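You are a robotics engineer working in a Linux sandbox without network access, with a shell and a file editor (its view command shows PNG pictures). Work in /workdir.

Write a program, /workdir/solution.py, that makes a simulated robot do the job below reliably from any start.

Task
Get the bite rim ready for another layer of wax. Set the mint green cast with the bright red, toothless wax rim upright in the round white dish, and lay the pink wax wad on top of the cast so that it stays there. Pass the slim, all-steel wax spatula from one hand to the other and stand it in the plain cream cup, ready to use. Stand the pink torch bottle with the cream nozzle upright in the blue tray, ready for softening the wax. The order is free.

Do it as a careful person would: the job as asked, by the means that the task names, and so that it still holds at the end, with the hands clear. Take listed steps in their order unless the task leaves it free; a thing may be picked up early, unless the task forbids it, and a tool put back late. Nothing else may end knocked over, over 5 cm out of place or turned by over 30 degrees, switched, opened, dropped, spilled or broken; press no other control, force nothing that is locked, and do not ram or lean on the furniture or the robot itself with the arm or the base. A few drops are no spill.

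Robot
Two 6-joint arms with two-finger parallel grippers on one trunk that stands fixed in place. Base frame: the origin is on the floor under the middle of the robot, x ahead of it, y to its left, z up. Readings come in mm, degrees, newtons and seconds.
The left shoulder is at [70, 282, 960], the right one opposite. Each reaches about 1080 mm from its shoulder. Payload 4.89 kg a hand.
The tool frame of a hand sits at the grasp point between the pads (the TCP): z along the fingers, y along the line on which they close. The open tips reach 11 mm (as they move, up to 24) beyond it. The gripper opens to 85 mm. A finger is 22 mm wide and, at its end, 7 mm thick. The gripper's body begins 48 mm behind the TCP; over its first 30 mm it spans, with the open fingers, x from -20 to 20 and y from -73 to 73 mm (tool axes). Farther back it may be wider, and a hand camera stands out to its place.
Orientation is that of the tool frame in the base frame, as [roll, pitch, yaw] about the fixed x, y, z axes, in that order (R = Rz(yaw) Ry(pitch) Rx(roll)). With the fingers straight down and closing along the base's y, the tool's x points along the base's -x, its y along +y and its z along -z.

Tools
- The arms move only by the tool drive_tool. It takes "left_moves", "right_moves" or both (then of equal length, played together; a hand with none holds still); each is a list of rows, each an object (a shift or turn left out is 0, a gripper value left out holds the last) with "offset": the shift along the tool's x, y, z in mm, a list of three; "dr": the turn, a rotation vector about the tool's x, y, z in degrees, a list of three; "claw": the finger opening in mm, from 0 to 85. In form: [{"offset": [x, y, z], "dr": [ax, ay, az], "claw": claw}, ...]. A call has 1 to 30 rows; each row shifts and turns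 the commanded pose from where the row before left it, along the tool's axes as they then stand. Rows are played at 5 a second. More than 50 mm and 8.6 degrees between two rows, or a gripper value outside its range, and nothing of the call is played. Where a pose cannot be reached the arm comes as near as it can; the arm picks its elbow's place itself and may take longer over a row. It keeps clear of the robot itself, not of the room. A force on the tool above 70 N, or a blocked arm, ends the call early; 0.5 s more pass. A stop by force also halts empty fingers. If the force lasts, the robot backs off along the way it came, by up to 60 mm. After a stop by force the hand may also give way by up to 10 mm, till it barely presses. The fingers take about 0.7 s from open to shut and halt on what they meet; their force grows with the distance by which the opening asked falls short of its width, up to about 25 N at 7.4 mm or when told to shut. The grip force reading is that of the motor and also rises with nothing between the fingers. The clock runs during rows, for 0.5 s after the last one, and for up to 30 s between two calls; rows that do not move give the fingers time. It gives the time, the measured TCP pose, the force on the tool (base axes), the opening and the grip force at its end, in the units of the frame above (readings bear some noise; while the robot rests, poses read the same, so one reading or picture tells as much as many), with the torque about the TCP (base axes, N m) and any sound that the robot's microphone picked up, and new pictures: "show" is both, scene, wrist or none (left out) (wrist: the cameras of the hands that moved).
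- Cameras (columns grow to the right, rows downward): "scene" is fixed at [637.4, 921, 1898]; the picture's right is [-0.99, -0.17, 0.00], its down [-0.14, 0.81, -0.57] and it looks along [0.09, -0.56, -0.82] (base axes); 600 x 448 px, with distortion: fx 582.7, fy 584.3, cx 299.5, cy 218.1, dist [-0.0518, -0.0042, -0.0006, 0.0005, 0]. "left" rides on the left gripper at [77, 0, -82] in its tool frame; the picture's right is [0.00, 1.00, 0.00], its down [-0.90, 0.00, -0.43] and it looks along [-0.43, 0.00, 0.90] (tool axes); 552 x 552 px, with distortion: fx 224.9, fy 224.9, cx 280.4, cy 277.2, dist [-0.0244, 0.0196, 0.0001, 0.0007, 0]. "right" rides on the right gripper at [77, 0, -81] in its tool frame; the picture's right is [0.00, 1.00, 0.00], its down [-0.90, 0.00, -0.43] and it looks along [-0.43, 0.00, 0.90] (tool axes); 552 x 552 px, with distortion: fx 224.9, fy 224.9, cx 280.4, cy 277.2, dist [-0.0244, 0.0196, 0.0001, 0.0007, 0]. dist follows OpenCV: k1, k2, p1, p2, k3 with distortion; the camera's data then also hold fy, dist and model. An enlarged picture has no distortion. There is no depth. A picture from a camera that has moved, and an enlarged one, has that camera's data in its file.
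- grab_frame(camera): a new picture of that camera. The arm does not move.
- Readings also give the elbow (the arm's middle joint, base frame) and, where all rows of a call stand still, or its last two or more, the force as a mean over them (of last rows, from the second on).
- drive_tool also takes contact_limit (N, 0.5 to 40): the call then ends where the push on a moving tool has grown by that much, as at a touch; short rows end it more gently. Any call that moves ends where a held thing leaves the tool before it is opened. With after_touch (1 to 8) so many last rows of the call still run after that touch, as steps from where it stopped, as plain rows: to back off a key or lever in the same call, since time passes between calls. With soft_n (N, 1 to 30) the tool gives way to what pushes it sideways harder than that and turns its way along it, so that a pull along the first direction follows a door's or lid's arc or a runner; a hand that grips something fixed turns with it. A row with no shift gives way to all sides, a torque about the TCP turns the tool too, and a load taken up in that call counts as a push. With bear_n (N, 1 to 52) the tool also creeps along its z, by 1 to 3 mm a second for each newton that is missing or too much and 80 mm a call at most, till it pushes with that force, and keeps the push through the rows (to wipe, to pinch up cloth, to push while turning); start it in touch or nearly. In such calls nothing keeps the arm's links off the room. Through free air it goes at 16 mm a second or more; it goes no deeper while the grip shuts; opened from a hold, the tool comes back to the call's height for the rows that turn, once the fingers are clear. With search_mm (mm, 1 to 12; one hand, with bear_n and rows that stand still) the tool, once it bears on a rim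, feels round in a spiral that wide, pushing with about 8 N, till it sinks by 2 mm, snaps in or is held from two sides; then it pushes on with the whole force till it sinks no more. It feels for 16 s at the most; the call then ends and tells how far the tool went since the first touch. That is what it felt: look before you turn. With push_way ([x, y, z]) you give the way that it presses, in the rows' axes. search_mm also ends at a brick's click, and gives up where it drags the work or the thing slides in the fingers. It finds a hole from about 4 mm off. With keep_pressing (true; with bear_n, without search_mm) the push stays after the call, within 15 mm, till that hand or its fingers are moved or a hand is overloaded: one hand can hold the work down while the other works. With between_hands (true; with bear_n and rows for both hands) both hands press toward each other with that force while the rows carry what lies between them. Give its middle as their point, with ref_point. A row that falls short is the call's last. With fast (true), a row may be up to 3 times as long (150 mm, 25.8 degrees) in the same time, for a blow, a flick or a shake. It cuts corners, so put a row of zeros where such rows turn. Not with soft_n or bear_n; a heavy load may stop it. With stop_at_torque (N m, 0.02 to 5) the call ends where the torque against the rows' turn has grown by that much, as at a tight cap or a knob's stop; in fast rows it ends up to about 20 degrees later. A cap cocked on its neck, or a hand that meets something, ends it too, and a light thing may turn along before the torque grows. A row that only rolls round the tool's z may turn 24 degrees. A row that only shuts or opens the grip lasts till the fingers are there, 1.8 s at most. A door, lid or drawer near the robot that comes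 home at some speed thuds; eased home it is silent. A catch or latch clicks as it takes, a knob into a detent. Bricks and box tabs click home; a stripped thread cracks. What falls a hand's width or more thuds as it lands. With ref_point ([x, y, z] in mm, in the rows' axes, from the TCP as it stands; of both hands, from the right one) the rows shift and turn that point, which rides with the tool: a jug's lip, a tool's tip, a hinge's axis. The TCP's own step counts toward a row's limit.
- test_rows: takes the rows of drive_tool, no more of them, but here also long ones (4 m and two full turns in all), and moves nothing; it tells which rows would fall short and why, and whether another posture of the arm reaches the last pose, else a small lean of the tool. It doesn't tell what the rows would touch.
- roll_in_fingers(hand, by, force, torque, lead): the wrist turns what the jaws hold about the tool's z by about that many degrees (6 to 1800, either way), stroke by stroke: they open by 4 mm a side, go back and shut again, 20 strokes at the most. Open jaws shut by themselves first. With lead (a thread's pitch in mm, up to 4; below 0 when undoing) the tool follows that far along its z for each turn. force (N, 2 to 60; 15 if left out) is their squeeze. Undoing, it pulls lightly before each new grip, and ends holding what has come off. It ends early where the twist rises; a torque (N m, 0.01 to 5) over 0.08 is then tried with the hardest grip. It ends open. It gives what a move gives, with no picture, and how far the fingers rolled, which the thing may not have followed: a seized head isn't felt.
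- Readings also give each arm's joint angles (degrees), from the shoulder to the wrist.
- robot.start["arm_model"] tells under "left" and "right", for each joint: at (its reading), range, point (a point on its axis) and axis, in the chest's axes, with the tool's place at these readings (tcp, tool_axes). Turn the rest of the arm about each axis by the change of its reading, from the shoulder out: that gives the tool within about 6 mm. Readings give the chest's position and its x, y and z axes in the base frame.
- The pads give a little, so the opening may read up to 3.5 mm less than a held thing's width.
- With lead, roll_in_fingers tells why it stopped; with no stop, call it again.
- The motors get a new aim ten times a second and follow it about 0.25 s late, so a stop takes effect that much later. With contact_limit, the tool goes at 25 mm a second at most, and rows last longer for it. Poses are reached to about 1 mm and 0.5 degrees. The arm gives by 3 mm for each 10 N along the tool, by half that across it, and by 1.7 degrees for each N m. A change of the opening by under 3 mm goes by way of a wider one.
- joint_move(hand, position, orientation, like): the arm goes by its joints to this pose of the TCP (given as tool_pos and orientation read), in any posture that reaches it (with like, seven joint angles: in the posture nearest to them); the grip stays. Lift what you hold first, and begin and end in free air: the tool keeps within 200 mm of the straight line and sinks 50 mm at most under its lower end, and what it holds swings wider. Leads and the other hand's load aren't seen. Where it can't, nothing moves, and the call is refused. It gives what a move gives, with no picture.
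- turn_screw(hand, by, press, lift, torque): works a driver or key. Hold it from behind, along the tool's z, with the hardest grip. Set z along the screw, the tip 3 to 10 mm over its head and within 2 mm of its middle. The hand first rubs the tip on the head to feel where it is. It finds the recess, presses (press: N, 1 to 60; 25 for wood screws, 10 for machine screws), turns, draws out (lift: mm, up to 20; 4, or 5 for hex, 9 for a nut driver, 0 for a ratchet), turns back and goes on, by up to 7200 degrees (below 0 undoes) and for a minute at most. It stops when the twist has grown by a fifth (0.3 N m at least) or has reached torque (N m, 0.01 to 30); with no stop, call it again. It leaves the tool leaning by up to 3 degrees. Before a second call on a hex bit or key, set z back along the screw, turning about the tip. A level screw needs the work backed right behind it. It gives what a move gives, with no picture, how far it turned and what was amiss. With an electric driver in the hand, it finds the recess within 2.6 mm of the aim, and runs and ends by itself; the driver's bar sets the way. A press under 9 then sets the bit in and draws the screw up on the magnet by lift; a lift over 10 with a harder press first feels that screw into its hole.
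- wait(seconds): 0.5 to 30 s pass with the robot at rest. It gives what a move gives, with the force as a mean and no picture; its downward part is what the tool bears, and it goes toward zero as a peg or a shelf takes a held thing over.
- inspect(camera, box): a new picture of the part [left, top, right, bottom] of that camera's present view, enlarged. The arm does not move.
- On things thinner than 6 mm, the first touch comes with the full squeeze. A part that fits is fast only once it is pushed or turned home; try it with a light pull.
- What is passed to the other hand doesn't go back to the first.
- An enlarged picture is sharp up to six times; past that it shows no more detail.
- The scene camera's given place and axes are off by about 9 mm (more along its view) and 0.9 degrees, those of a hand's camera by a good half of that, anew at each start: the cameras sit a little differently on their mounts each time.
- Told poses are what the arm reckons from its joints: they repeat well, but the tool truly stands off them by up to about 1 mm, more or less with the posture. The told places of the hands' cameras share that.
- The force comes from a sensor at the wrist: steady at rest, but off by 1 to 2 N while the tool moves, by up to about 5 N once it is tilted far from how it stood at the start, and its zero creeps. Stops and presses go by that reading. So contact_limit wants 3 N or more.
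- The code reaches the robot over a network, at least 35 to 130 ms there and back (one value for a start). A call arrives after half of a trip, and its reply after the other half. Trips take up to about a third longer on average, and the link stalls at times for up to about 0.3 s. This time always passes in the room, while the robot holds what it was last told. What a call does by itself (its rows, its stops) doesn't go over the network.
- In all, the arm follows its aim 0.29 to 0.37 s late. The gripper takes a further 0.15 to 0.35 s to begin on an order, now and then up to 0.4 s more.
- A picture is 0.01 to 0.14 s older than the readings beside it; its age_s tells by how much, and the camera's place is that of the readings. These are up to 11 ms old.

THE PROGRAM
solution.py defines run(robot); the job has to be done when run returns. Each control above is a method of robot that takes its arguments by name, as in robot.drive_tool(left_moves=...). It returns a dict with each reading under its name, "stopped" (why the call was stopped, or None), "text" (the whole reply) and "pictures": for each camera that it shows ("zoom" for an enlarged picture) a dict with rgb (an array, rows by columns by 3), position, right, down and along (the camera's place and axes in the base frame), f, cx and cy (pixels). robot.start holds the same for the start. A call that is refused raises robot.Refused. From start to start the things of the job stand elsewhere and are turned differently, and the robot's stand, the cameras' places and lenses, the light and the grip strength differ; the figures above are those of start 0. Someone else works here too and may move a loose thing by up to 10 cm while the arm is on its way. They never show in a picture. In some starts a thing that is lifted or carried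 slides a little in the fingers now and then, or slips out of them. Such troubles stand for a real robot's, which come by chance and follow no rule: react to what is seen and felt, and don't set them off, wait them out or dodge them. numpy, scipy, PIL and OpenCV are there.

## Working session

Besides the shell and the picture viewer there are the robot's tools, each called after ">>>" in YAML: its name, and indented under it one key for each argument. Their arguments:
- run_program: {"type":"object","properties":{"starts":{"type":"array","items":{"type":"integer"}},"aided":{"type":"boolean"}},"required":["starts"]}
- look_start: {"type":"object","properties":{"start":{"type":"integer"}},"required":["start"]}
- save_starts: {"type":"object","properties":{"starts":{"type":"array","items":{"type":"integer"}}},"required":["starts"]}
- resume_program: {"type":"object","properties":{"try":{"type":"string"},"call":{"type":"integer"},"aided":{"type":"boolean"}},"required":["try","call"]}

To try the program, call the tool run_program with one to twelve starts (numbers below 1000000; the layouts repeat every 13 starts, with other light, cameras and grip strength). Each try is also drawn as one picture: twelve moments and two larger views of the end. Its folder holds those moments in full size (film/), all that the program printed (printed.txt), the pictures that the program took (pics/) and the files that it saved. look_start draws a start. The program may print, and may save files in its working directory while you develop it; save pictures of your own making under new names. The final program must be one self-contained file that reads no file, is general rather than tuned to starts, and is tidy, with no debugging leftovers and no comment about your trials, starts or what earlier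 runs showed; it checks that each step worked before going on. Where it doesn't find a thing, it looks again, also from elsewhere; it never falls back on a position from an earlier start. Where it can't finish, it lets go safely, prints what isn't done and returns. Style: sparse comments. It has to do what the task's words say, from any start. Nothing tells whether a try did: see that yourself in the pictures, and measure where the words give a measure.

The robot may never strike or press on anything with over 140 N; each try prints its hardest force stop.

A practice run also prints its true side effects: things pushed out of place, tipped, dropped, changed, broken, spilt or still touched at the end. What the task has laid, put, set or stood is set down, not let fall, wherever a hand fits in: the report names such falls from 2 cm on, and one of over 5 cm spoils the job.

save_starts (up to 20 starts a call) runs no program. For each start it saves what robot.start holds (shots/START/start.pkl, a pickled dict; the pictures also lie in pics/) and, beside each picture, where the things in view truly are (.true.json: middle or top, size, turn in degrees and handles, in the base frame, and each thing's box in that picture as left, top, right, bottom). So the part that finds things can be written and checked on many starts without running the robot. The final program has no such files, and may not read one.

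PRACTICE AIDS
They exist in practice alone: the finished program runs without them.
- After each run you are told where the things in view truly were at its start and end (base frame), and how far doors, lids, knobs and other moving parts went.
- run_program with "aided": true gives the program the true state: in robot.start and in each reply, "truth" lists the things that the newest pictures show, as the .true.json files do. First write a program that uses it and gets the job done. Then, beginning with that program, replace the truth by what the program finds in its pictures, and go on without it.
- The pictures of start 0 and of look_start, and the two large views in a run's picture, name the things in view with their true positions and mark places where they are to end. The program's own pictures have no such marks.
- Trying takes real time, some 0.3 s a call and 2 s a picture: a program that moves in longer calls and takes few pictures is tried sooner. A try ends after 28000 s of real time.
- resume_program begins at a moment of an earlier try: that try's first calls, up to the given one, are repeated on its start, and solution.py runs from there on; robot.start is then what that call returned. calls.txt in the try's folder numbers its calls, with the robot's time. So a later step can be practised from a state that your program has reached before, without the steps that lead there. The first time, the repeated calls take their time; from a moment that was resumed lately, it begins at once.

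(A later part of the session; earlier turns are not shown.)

View /workdir/pics/m0.png

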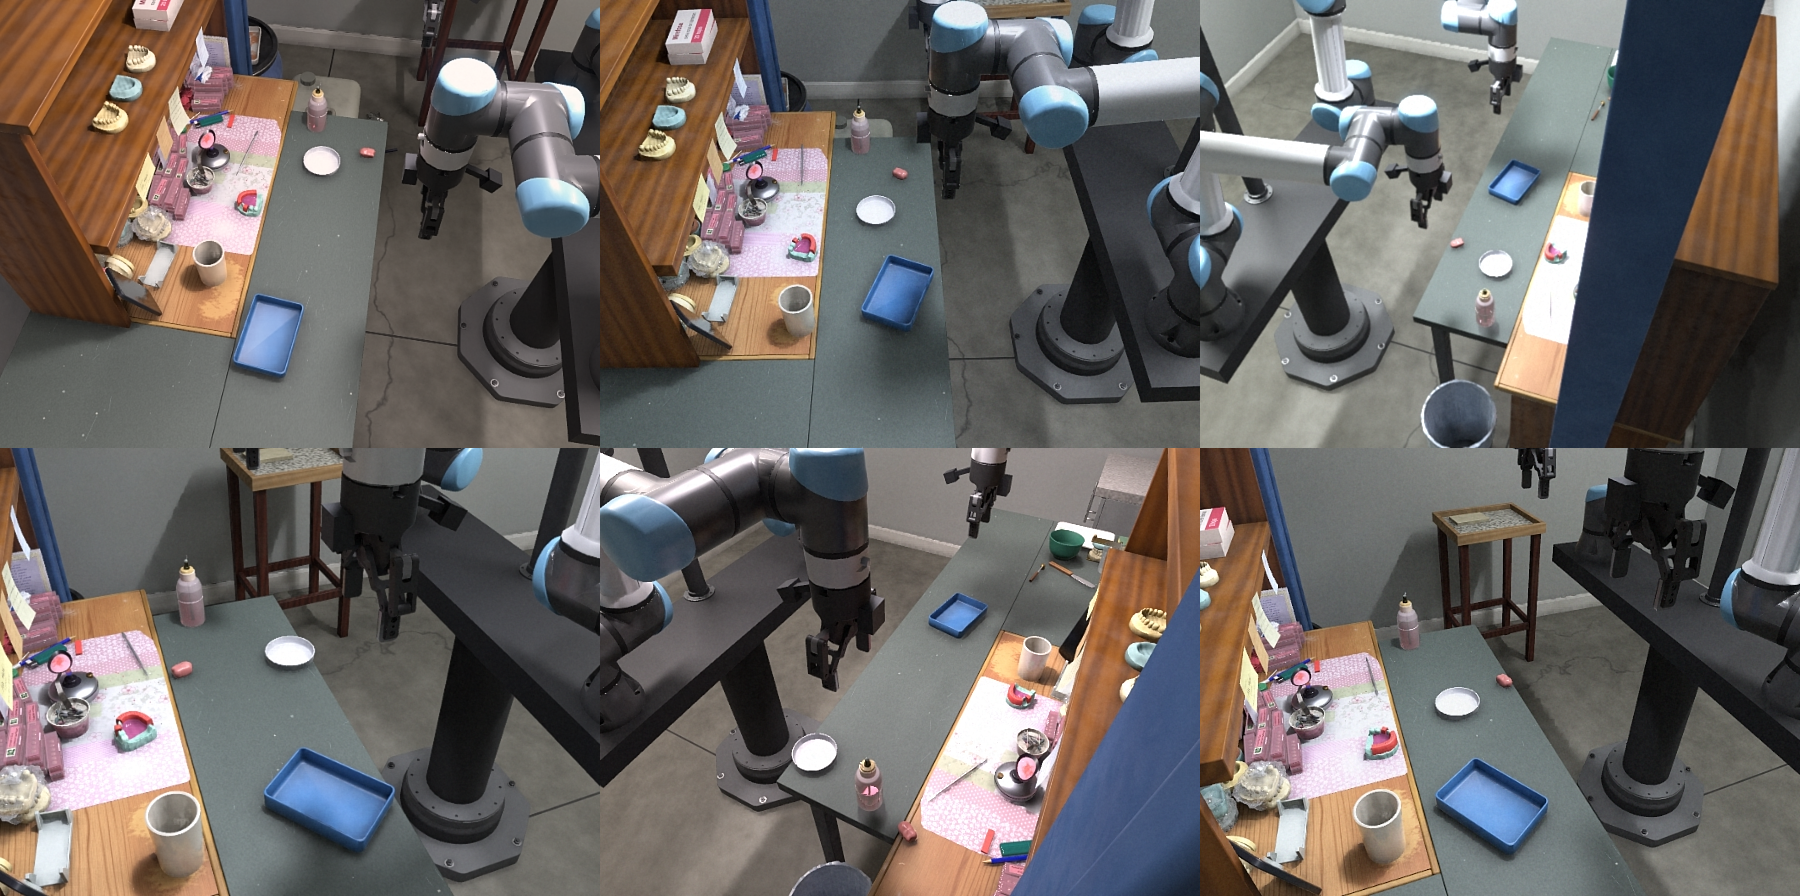

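View /workdir/pics/m6.png

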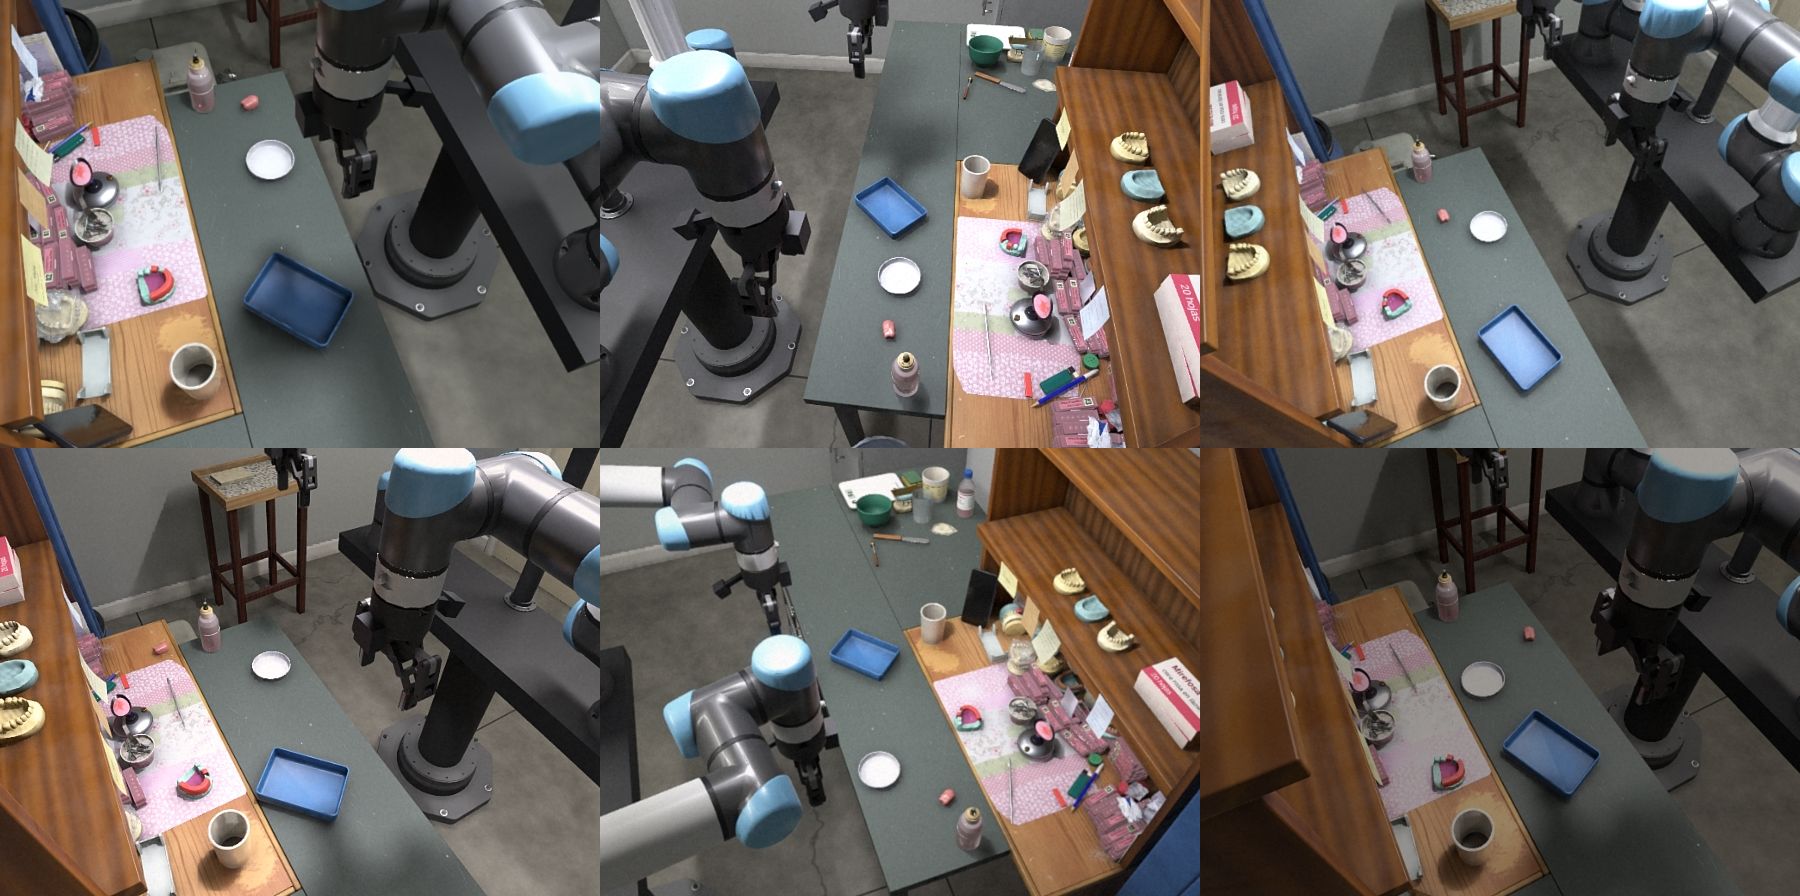

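```bash
mkdir -p /workdir/dev; cd /workdir; cat > dev/base0.py <<'EOF'
import numpy as np, cv2, pickle
from scipy.spatial.transform import Rotation as Rot
def Rof(o): return Rot.from_euler('xyz',o,degrees=True).as_matrix()
DOWN=np.diag([-1.,1,-1])
def Rz(a): return Rot.from_euler('z',a,degrees=True).as_matrix()
def Ry(a): return Rot.from_euler('y',a,degrees=True).as_matrix()
def Rx(a): return Rot.from_euler('x',a,degrees=True).as_matrix()
class B:
    def __init__(s,robot):
        s.r=robot; s.last=dict(robot.start)
    def pose(s,h): return np.array(s.last[h+'_tool_pos']),Rof(s.last[h+'_orientation'])
    def rows(s,h,p,R,step=45,claw=None):
        p0,R0=s.pose(h); rv=Rot.from_matrix(R0.T@R).as_rotvec()
        n=int(max(1,np.ceil(np.linalg.norm(p-p0)/step),np.ceil(np.degrees(np.linalg.norm(rv))/8)))
        rows=[]
        for i in range(n):
            Ri=R0@Rot.from_rotvec(rv*i/n).as_matrix()
            r={'offset':(Ri.T@(p-p0)/n).tolist(),'dr':np.degrees(rv/n).tolist()}
            if claw is not None: r['claw']=claw
            rows.append(r)
        return rows
    def go(s,h,p,R,step=45,claw=None,**k):
        p=np.array(p,float)
        rows=s.rows(h,p,R,step,claw)
        for i in range(0,len(rows),30):
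            o=s.r.drive_tool(**{h+'_moves':rows[i:i+30]},**k); s.last.update(o)
        print(h,'go',p.round(1),'->',o[h+'_tool_pos'],o[h+'_orientation'],o['stopped'],o[h+'_joint angles'],o[h+'_wrist_force'],o[h+'_opening'])
        return o
    def claw(s,h,c):
        o=s.r.drive_tool(**{h+'_moves':[{'claw':c}]}); s.last.update(o)
        print(h,'claw',c,o[h+'_opening'],o[h+'_grasp_force'],o[h+'_wrist_force'],o['time_s'])
        return o
def proj(c,P):
    d=np.array(P,float)-c['position']; z=d@c['along']
    return c['cx']+c['f']*(d@c['right'])/z, c['cy']+c.get('fy',c['f'])*(d@c['down'])/z
def zoom(robot,cam,c,P,half):
    u,v=proj(c,P); z=(np.array(P)-c['position'])@c['along']; w=half*c['f']/z
    H,W=c['rgb'].shape[:2]
    return robot.inspect(camera=cam,box=[int(max(0,u-w)),int(max(0,v-w)),int(min(W,u+w)),int(min(H,v+w))])
EOF
cat dev/base0.py > solution.py; cat >> solution.py <<'EOF'
def run(robot):
    b=B(robot)
    print(robot.start['truth'] if 'truth' in robot.start else None)
    T=dict(cast=[892,110,766],dish=[738,-51,758],spat=[934,-54,754],cup=[932,310,798],torch=[770,-180,824],wad=[626,-101,760],tray=[778,438,760])
    sc=robot.start['pictures']['scene']
    for n in ['cast','spat','torch']:
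        o=zoom(robot,'scene',sc,T[n],100)
    print(o['text']); print({k:v for k,v in o['pictures']['zoom'].items() if k!='rgb'},o['pictures']['zoom']['rgb'].shape)
    o=robot.inspect(camera='scene',box=[380,50,560,250])
    o=b.go('left',[860,110,900],DOWN,show='both'); print(o['text'])
    c=o['pictures']['left']
    zoom(robot,'left',c,T['cast'],50)
    zoom(robot,'left',c,T['cup'],70)
    b.go('left',[600,320,1050],DOWN)
    o=b.go('right',[880,-54,900],Ry(-10)@DOWN,show='both')
    c=o['pictures']['right']
    zoom(robot,'right',c,T['spat'],95)
    zoom(robot,'right',c,[945,20,754],30)
    zoom(robot,'right',c,[923,-125,754],30)
    b.go('right',[700,-100,980],DOWN)
    o=b.go('right',[626,-101,860],DOWN,show='wrist')
    c=o['pictures']['right']
    zoom(robot,'right',c,T['wad'],35)
    zoom(robot,'right',c,T['dish'],60)
    o=b.go('right',[660,-180,900],Ry(-50)@DOWN,show='both')
    c=o['pictures']['right']
    zoom(robot,'right',c,T['torch'],90)
EOF
```

```text
(no output)
```

>>> run_program:
  starts: [0]
  aided: true

```text
start 0: the program ran to its end; ended at 16 s after 18 calls; force stops 0; side effects: none; picture: runs/002_start0/film.png
truly, at the start (base frame, mm): mint cast with wax rim middle [892.0, 110.0, 766.0], turned 91.0 degrees; white plastic dish middle [738.0, -51.0, 758.0], turned 146.0 degrees; steel wax spatula middle [934.0, -54.0, 754.0], turned -98.0 degrees; instrument cup middle [932.0, 310.0, 798.0], turned -179.0 degrees; alcohol torch bottle middle [770.0, -180.0, 807.0], turned -90.0 degrees; finished tray top [778.0, 438.0, 754.0], turned -95.0 degrees; pink wax wad middle [626.0, -101.0, 760.0], turned -95.0 degrees; torch head middle [770.0, -181.0, 828.0], turned -90.0 degrees
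truly, at the end (base frame, mm): mint cast with wax rim middle [892.0, 110.0, 766.0], turned 91.0 degrees; white plastic dish middle [738.0, -51.0, 758.0], turned 146.0 degrees; steel wax spatula middle [934.0, -54.0, 754.0], turned -98.0 degrees; instrument cup middle [932.0, 310.0, 798.0], turned -179.0 degrees; alcohol torch bottle middle [770.0, -180.0, 807.0], turned -90.0 degrees; finished tray top [778.0, 438.0, 754.0], turned -95.0 degrees; pink wax wad middle [626.0, -101.0, 760.0], turned -95.0 degrees; torch head middle [770.0, -181.0, 828.0], turned -90.0 degrees; blue job tray middle [778.0, 438.0, 765.0], turned -95.0 degrees; red wax strip middle [1002.0, -159.0, 753.0], turned -90.0 degrees; white note middle [1041.0, -138.0, 1012.0], turned -90.0 degrees; wick holder middle [1015.0, -19.0, 777.0], turned -90.0 degrees; oilcloth mat middle [984.0, 30.0, 750.0], turned -90.0 degrees; steel spirit lamp middle [1015.0, -19.0, 767.0], turned -90.0 degrees; teal lighter middle [1062.0, -146.0, 756.0], turned 31.0 degrees; tooth case lid middle [1076.0, -265.0, 811.0], turned to -0.0 degrees (shut 0.0, open 150.0)
truly, parts that move: tooth case lid turns from 0 (shut) to 150 (open) degrees: -0 at the start, -0 to -0 on the way, -0 at the end
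9.0, 'tilt': 0, 'foot_top_z': [750.0, 845.0]}, {'name': 'alcohol torch bottle', 'centre': [770.0, -180.0, 807.0], 'size': [51.0, 50.0, 114.0], 'yaw': -90.0, 'tilt': 0, 'foot_top_z': [750.0, 864.0]}, {'name': 'finished tray', 'top': [778.0, 438.0, 754.0], 'size': [154.0, 104.0], 'yaw': -95.0}, {'name': 'pink wax wad', 'centre': [626.0, -101.0, 760.0], 'size': [26.0, 40.0, 20.0], 'yaw': -95.0, 'tilt': 0, 'foot_top_z': [750.0, 770.0]}, {'name': 'torch head', 'centre': [770.0, -181.0, 828.0], 'size': [32.0, 30.0, 140.0], 'yaw': -90.0, 'tilt': 0, 'foot_top_z': [758.0, 898.0]}]
5.78 times; it has an f, cx and cy of its own
{'position': array([ 637.4,  921. , 1898. ]), 'right': array([-0.986 , -0.1665,  0.    ]), 'down': array([-0.1371,  0.8121, -0.5672]), 'along': array([ 0.0944, -0.5593, -0.8236]), 'f': 3368.8, 'cx': 183.9, 'cy': 903.3, 'age_s': 0.081} (447, 600, 3)
left go [860. 110. 900.] -> [859.9, 109.8, 900.7] [-180.0, 0.0, 180.0] None [12.2, 57.4, 0.0, 39.3, 96.7, 90.0, 12.2] [-0.4, 0.2, -0.6] 85.3
time_s: 4.3
left_tool_pos: [859.9, 109.8, 900.7]
left_orientation: [-180.0, 0.0, 180.0]
left_wrist_force: [-0.4, 0.2, -0.6]
left_ft_torque: [-0.02, -0.05, 0.01]
left_opening: 85.3
left_grasp_force: 0.1
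left_joint angles: [12.2, 57.4, 0.0, 39.3, 96.7, 90.0, 12.2]
left_elbow: [409.1, 337.0, 1189.0]
right_tool_pos: [532.6, -173.1, 1100.4]
right_orientation: [179.9, 0.1, 179.8]
right_wrist_force: [0.1, -0.1, -0.1]
right_ft_torque: [0.02, 0.01, -0.01]
right_opening: 85.3
right_grasp_force: 0.1
right_joint angles: [13.0, 3.5, 0.0, 92.7, 96.3, 89.9, 13.1]
right_elbow: [84.1, -406.9, 1383.8]
left joints allow a turn about the tool's z of: [180.0, -160.0]
chest position: [-0.1, -0.1, 959.9]
chest axes: [[1.0, 0.0, 0.0], [0.0, 1.0, 0.0], [0.0, 0.0, 1.0]]
left go [ 600.  320. 1050.] -> [601.4, 320.5, 1048.8] [-180.0, -0.1, 180.0] None [-3.7, 7.2, 0.0, 96.2, 103.3, 90.0, -3.7] [0.1, -0.4, -0.5] 85.3
right go [880. -54. 900.] -> [879.8, -53.9, 900.7] [-180.0, 9.7, 179.9] None [16.2, 58.8, 0.0, 39.5, 107.7, 92.7, 16.1] [-0.3, -0.3, 0.7] 85.3
right go [ 700. -100.  980.] -> [699.1, -100.6, 978.1] [179.8, 0.7, 179.9] None [15.8, 31.3, 0.0, 74.1, 106.2, 90.0, 15.9] [-0.4, 0.0, 0.3] 85.3
right go [ 626. -101.  860.] -> [625.7, -101.1, 861.2] [180.0, -0.4, -179.6] None [17.4, 30.3, 0.0, 94.4, 124.3, 89.9, 17.1] [0.1, -0.1, 0.1] 85.3
right go [ 660. -180.  900.] -> [660.1, -180.2, 900.8] [-179.9, 49.8, 179.7] None [13.9, 30.0, 0.0, 122.2, 201.1, 100.8, 9.3] [-2.1, -0.6, 1.3] 85.3
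```

```bash
cd /workdir; ls runs/002_start0 runs/002_start0/pics runs/002_start0/film; cat runs/002_start0/calls.txt | cut -c1-200; cat > dev/mont.py <<'EOF'
import sys
from PIL import Image, ImageDraw
out=sys.argv[1]; cols=int(sys.argv[2]); cell=int(sys.argv[3]); fs=sys.argv[4:]
rows=(len(fs)+cols-1)//cols
ims=[]
for f in fs:
    im=Image.open(f).convert('RGB'); s=cell/max(im.size); im=im.resize((int(im.width*s),int(im.height*s)),Image.LANCZOS)
    ImageDraw.Draw(im).text((3,3),'/'.join(f.split('/')[-3:]).replace('/pics',''),fill=(255,255,0)); ims.append(im)
h=max(i.height for i in ims)
W=Image.new('RGB',(cols*cell,rows*h))
for j,im in enumerate(ims): W.paste(im,((j%cols)*cell,(j//cols)*h))
W.save(out)
EOF
python3 dev/mont.py pics/a.png 4 480 runs/002_start0/pics/*zoom*.png
```

```text
runs/002_start0:
calls.txt
film
film.png
pics
printed.txt
solution.py

runs/002_start0/film:
00_0s.png
01_0s.png
02_4s.png
03_4s.png
04_4s.png
05_10s.png
06_10s.png
07_16s.png
08_16s.png
09_16s.png
10_16s.png
11_16s.png

runs/002_start0/pics:
000_left.json
000_left.png
000_right.json
000_right.png
000_scene.json
000_scene.png
001_zoom.json
001_zoom.png
002_zoom.json
002_zoom.png
003_zoom.json
003_zoom.png
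004_zoom.json
004_zoom.png
005_left.json
005_left.png
005_scene.json
005_scene.png
006_zoom.json
006_zoom.png
007_zoom.json
007_zoom.png
009_right.json
009_right.png
009_scene.json
009_scene.png
010_zoom.json
010_zoom.png
011_zoom.json
011_zoom.png
012_zoom.json
012_zoom.png
014_right.json
014_right.png
015_zoom.json
015_zoom.png
016_zoom.json
016_zoom.png
017_right.json
017_right.png
017_scene.json
017_scene.png
018_zoom.json
018_zoom.png
1 0.1 s inspect
2 0.1 s inspect
3 0.5 s inspect
4 0.5 s inspect
5 4.3 s drive_tool
6 4.4 s inspect
7 4.5 s inspect
8 7.8 s drive_tool
9 10.5 s drive_tool
10 10.6 s inspect
11 10.7 s inspect
12 10.7 s inspect
13 12.4 s drive_tool
14 13.9 s drive_tool
15 14.0 s inspect
16 14.1 s inspect
17 16.2 s drive_tool
18 16.2 s inspect
```

View /workdir/pics/a.png

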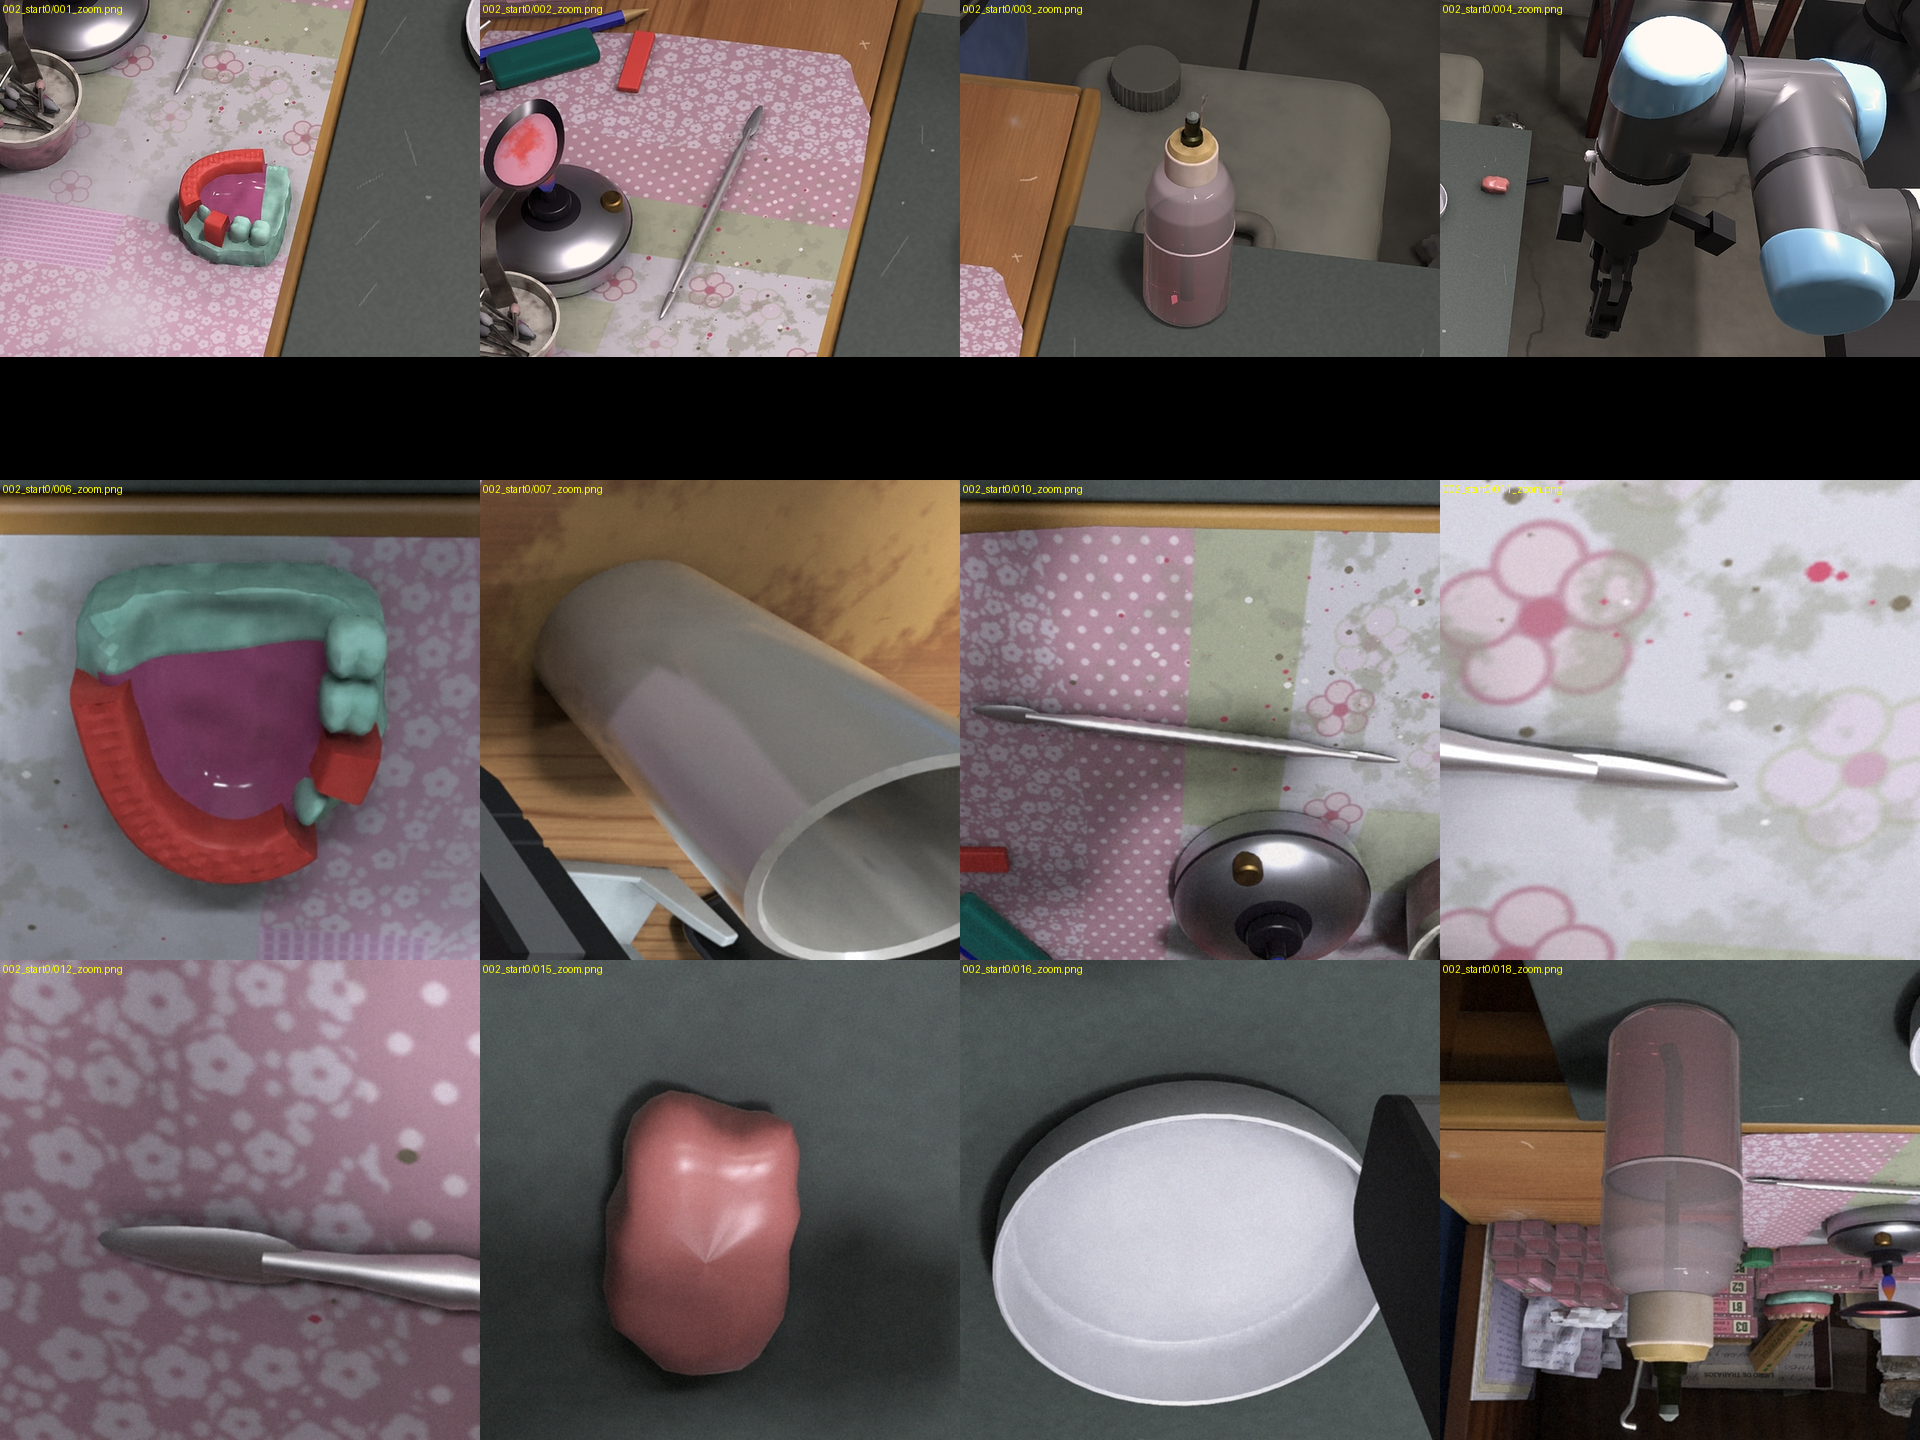

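```bash
cd /workdir; R=runs/002_start0; python3 dev/mont.py pics/a.png 3 600 $R/pics/005_scene.png $R/pics/009_scene.png $R/pics/017_scene.png $R/pics/005_left.png $R/pics/009_right.png $R/pics/017_right.png; cat $R/pics/006_zoom.json; python3 -c "
from PIL import Image
import glob
for f in sorted(glob.glob('$R/pics/*zoom.png'))+['$R/film.png','$R/film/03_4s.png']: print(f,Image.open(f).size)"
```

```text
{"position": [783.5, 108.5, 982.3], "right": [0.0008, 1.0, 0.0002], "down": [0.9029, -0.0007, 0.4297], "along": [0.4297, -0.0002, -0.9029], "f": 1332.6, "cx": 269.6, "cy": 250.4, "age_s": 0.051}runs/002_start0/pics/001_zoom.png (600, 447)
runs/002_start0/pics/002_zoom.png (600, 447)
runs/002_start0/pics/003_zoom.png (600, 447)
runs/002_start0/pics/004_zoom.png (600, 447)
runs/002_start0/pics/006_zoom.png (552, 552)
runs/002_start0/pics/007_zoom.png (552, 552)
runs/002_start0/pics/010_zoom.png (552, 552)
runs/002_start0/pics/011_zoom.png (552, 552)
runs/002_start0/pics/012_zoom.png (552, 552)
runs/002_start0/pics/015_zoom.png (552, 552)
runs/002_start0/pics/016_zoom.png (552, 552)
runs/002_start0/pics/018_zoom.png (552, 552)
runs/002_start0/film.png (1280, 1000)
runs/002_start0/film/03_4s.png (640, 400)
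```

View /workdir/pics/a.png

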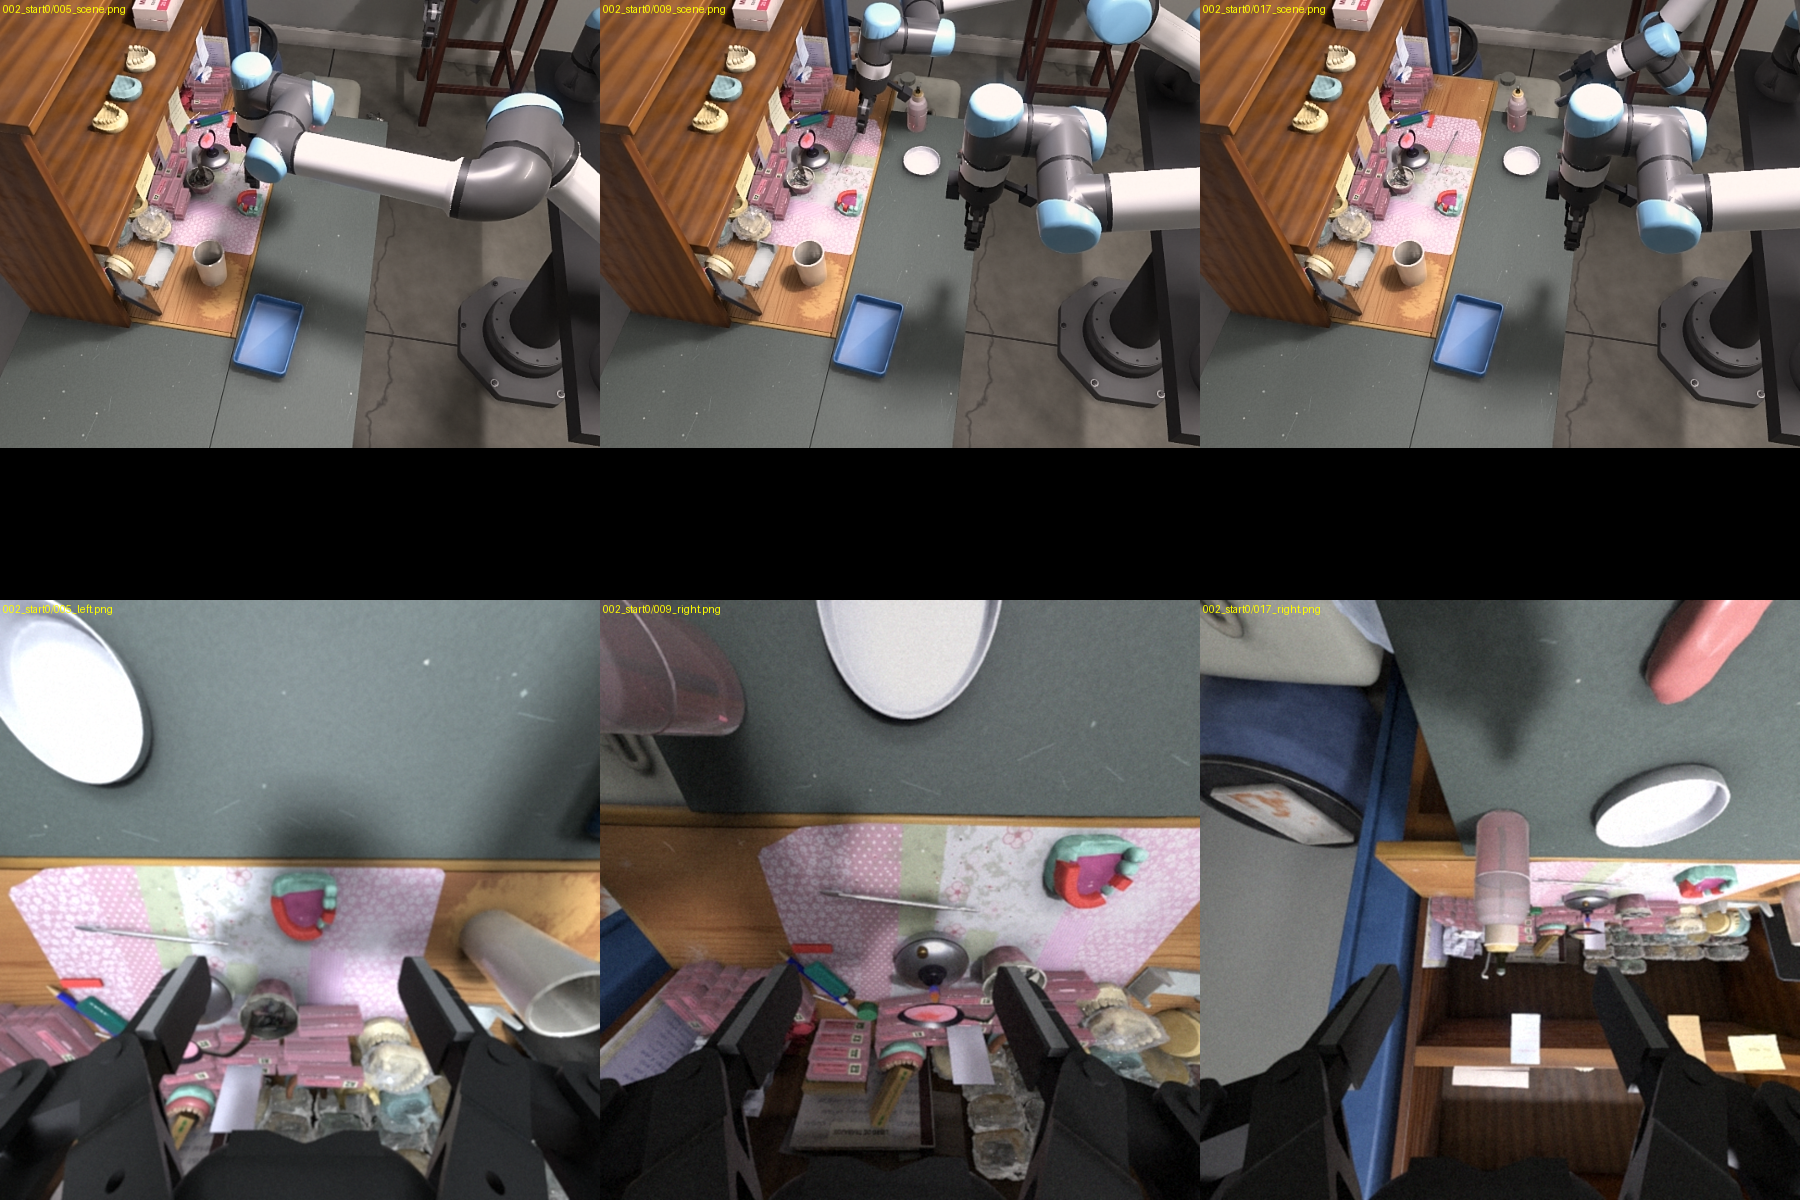

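View /workdir/runs/002_start0/film.png

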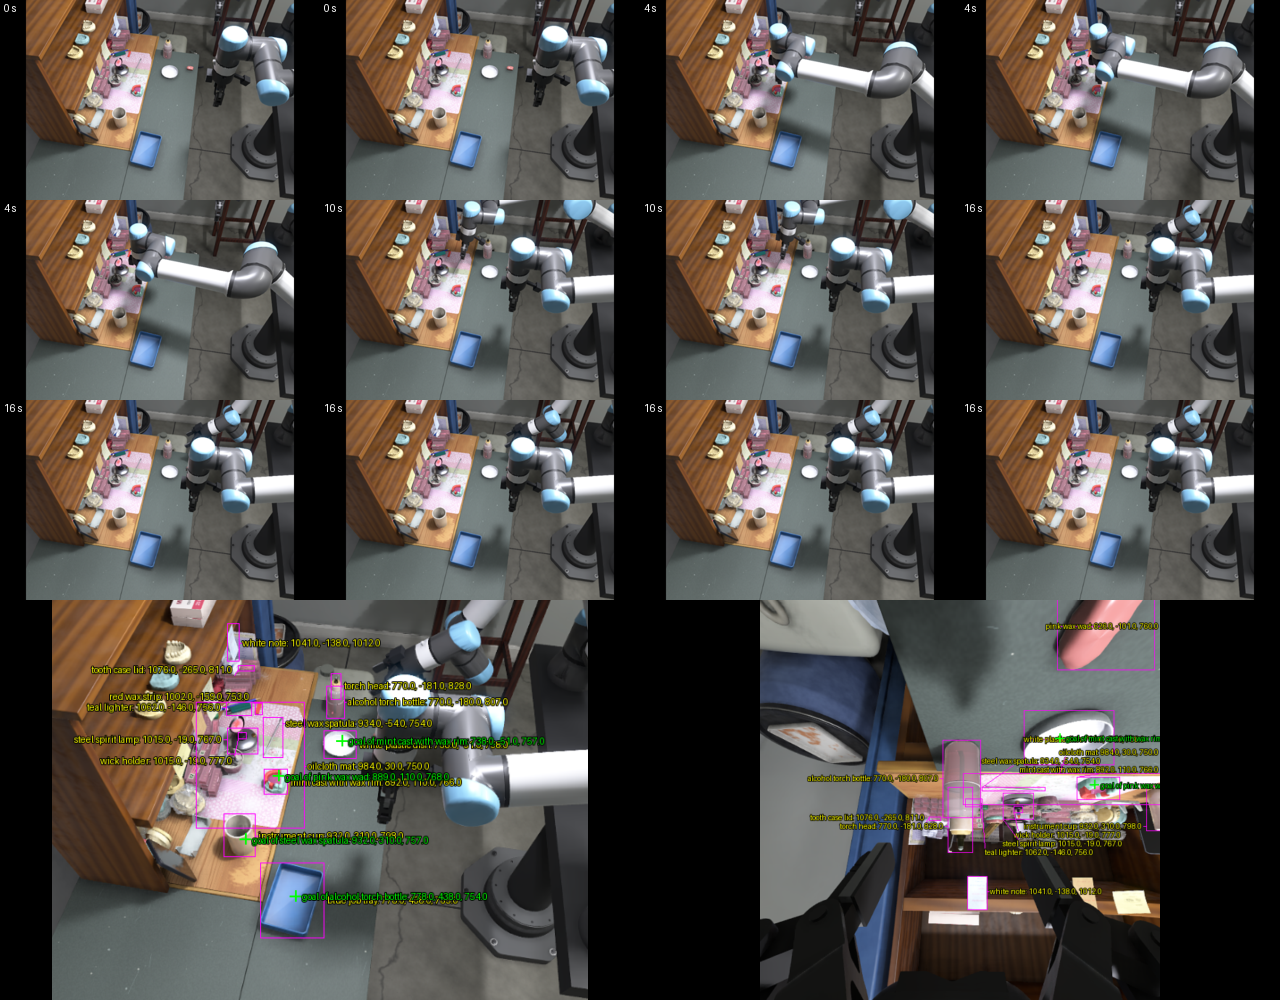

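```bash
cd /workdir; cat > dev/base1.py <<'EOF'
import numpy as np, cv2, pickle
from scipy.spatial.transform import Rotation as Rot
np.set_printoptions(precision=1,suppress=True,linewidth=200)
def Rof(o): return Rot.from_euler('xyz',o,degrees=True).as_matrix()
DOWN=np.diag([-1.,1,-1])
def Rz(a): return Rot.from_euler('z',a,degrees=True).as_matrix()
def Ry(a): return Rot.from_euler('y',a,degrees=True).as_matrix()
def Rx(a): return Rot.from_euler('x',a,degrees=True).as_matrix()
def att(yaw=0,tilt=0,lean=0): return Rz(yaw)@Rx(lean)@Ry(-tilt)@DOWN
class B:
    def __init__(s,robot):
        s.r=robot; s.last=dict(robot.start); s.cmd={h:s.pose(h) for h in('left','right')}
    def pose(s,h): return np.array(s.last[h+'_tool_pos']),Rof(s.last[h+'_orientation'])
    def rows(s,h,p,R,step=45,claw=None):
        p0,R0=s.cmd[h]; rv=Rot.from_matrix(R0.T@R).as_rotvec()
        n=int(max(1,np.ceil(np.linalg.norm(p-p0)/step),np.ceil(np.degrees(np.linalg.norm(rv))/8)))
        rows=[]
        for i in range(n):
            Ri=R0@Rot.from_rotvec(rv*i/n).as_matrix()
            r={'offset':(Ri.T@(p-p0)/n).tolist(),'dr':np.degrees(rv/n).tolist()}
            if claw is not None: r['claw']=claw
            rows.append(r)
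        return rows+[{'offset':[0,0,0]}]
    def go(s,h,p,R=None,step=45,claw=None,**k):
        p=np.array(p,float); R=s.cmd[h][1] if R is None else R
        rows=s.rows(h,p,R,step,claw)
        for i in range(0,len(rows),30):
            o=s.r.drive_tool(**{h+'_moves':rows[i:i+30]},**k); s.last.update(o)
            if o['stopped']: break
        s.cmd[h]=s.pose(h) if o['stopped'] else (p,R)
        ea=np.degrees(Rot.from_matrix(R.T@s.pose(h)[1]).magnitude())
        print(f"t{o['time_s']}",h,'go',p,'err',s.pose(h)[0]-p,round(ea,1),o['stopped'],'q',o[h+'_joint angles'],'F',o[h+'_wrist_force'],'open',o[h+'_opening'],o[h+'_grasp_force'])
        extra=[l for l in o['text'].split('\n') if not l.startswith(('time_s','left_','right_','chest','left joints','right joints'))]
        if extra: print('   TEXT',extra)
        return o
    def claw(s,h,c):
        o=s.r.drive_tool(**{h+'_moves':[{'claw':c}]}); s.last.update(o)
        print(h,'claw',c,o[h+'_opening'],o[h+'_grasp_force'],o[h+'_wrist_force'],o['time_s'],o[h+'_tool_pos'],o['stopped'])
        return o
    def wait(s,h,t=0.5):
        o=s.r.wait(seconds=t); s.last.update(o)
        print(h,'wait',o[h+'_tool_pos'],o[h+'_orientation'],{k:v for k,v in o.items() if k.startswith(h) and ('force' in k or 'torque' in k)},o[h+'_opening'])
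        return o
    def truth(s,cam='scene'):
        o=s.r.grab_frame(camera=cam)
        return {t['name']:t for t in o.get('truth',[])}
def proj(c,P):
    d=np.array(P,float)-c['position']; z=d@c['along']
    return c['cx']+c['f']*(d@c['right'])/z, c['cy']+c.get('fy',c['f'])*(d@c['down'])/z
def camnow(b,h):
    c0=b.r.start['pictures'][h]; p0=np.array(b.r.start[h+'_tool_pos']); R0=Rof(b.r.start[h+'_orientation']); p,R=b.pose(h); M=R@R0.T
    c=dict(c0); c['position']=p+M@(c0['position']-p0)
    for k in('right','down','along'): c[k]=M@c0[k]
    return c
def zoom(b,cam,P,half):
    c=b.r.start['pictures']['scene'] if cam=='scene' else camnow(b,cam)
    u,v=proj(c,P); z=(np.array(P)-c['position'])@c['along']; w=half*c['f']/z
    H,W=c['rgb'].shape[:2]
    return b.r.inspect(camera=cam,box=[int(max(0,u-w)),int(max(0,v-w)),int(min(W,u+w)),int(min(H,v+w))])
EOF
cat dev/base1.py > solution.py; cat >> solution.py <<'EOF'
def run(robot):
    b=B(robot)
    # side views of the right hand
    b.go('left',[560,250,1000],att(-90,65)); b.wait('left')
    b.go('right',[560,-100,1000],att(0,0)); b.wait('right')
    zoom(b,'left',[560,-100,1100],170)
    b.go('right',[560,-100,1000],att(-90,0))
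    zoom(b,'left',[560,-100,1060],110)
    b.claw('right',40)
    zoom(b,'left',[560,-100,1060],110)
    b.claw('right',6)
    zoom(b,'left',[560,-100,1060],110)
    b.go('left',[560,350,1050],att(0,0))
    b.go('right',[640,60,900],att(0,0))
    for c in (0,20,40,60,85):
        b.claw('right',c)
        b.go('right',[640,60,785])
        b.go('right',[640,60,755],step=2,contact_limit=3); b.wait('right')
        b.go('right',[640,60,790]); b.wait('right')
    b.go('right',[640,-100,1050])
    # the cast from around
    for yaw in (0,-60,-110):
        R=att(yaw,25); d=Rz(yaw)@[1,0,0]
        b.go('left',np.array([892,110,950])-d*40,R)
        b.go('left',np.array([892,110,850 if yaw>-100 else 880])-d*60,R)
        zoom(b,'left',[892,110,766],50)
        b.go('left',np.array([892,110,950])-d*40,R)
    b.go('left',[892,110,950],att(30,10))
    b.go('left',[892,110,900],att(70,10))
    zoom(b,'left',[892,110,766],50)
    b.go('left',[930,110,950],att(0,0))
    b.go('left',[950,110,860],att(0,0))
    zoom(b,'left',[892,110,766],50)
    b.go('left',[700,300,1050],att(0,0))
    for yaw in (0,80):
        R=att(yaw,40); d=Rz(yaw)@[1,0,0]
        b.go('right',np.array([626,-101,950])-d*30,R)
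        b.go('right',np.array([626,-101,810])-d*30,R)
        zoom(b,'right',[626,-101,760],35)
        b.go('right',np.array([626,-101,950])-d*30,R)
EOF
```

```text
(no output)
```

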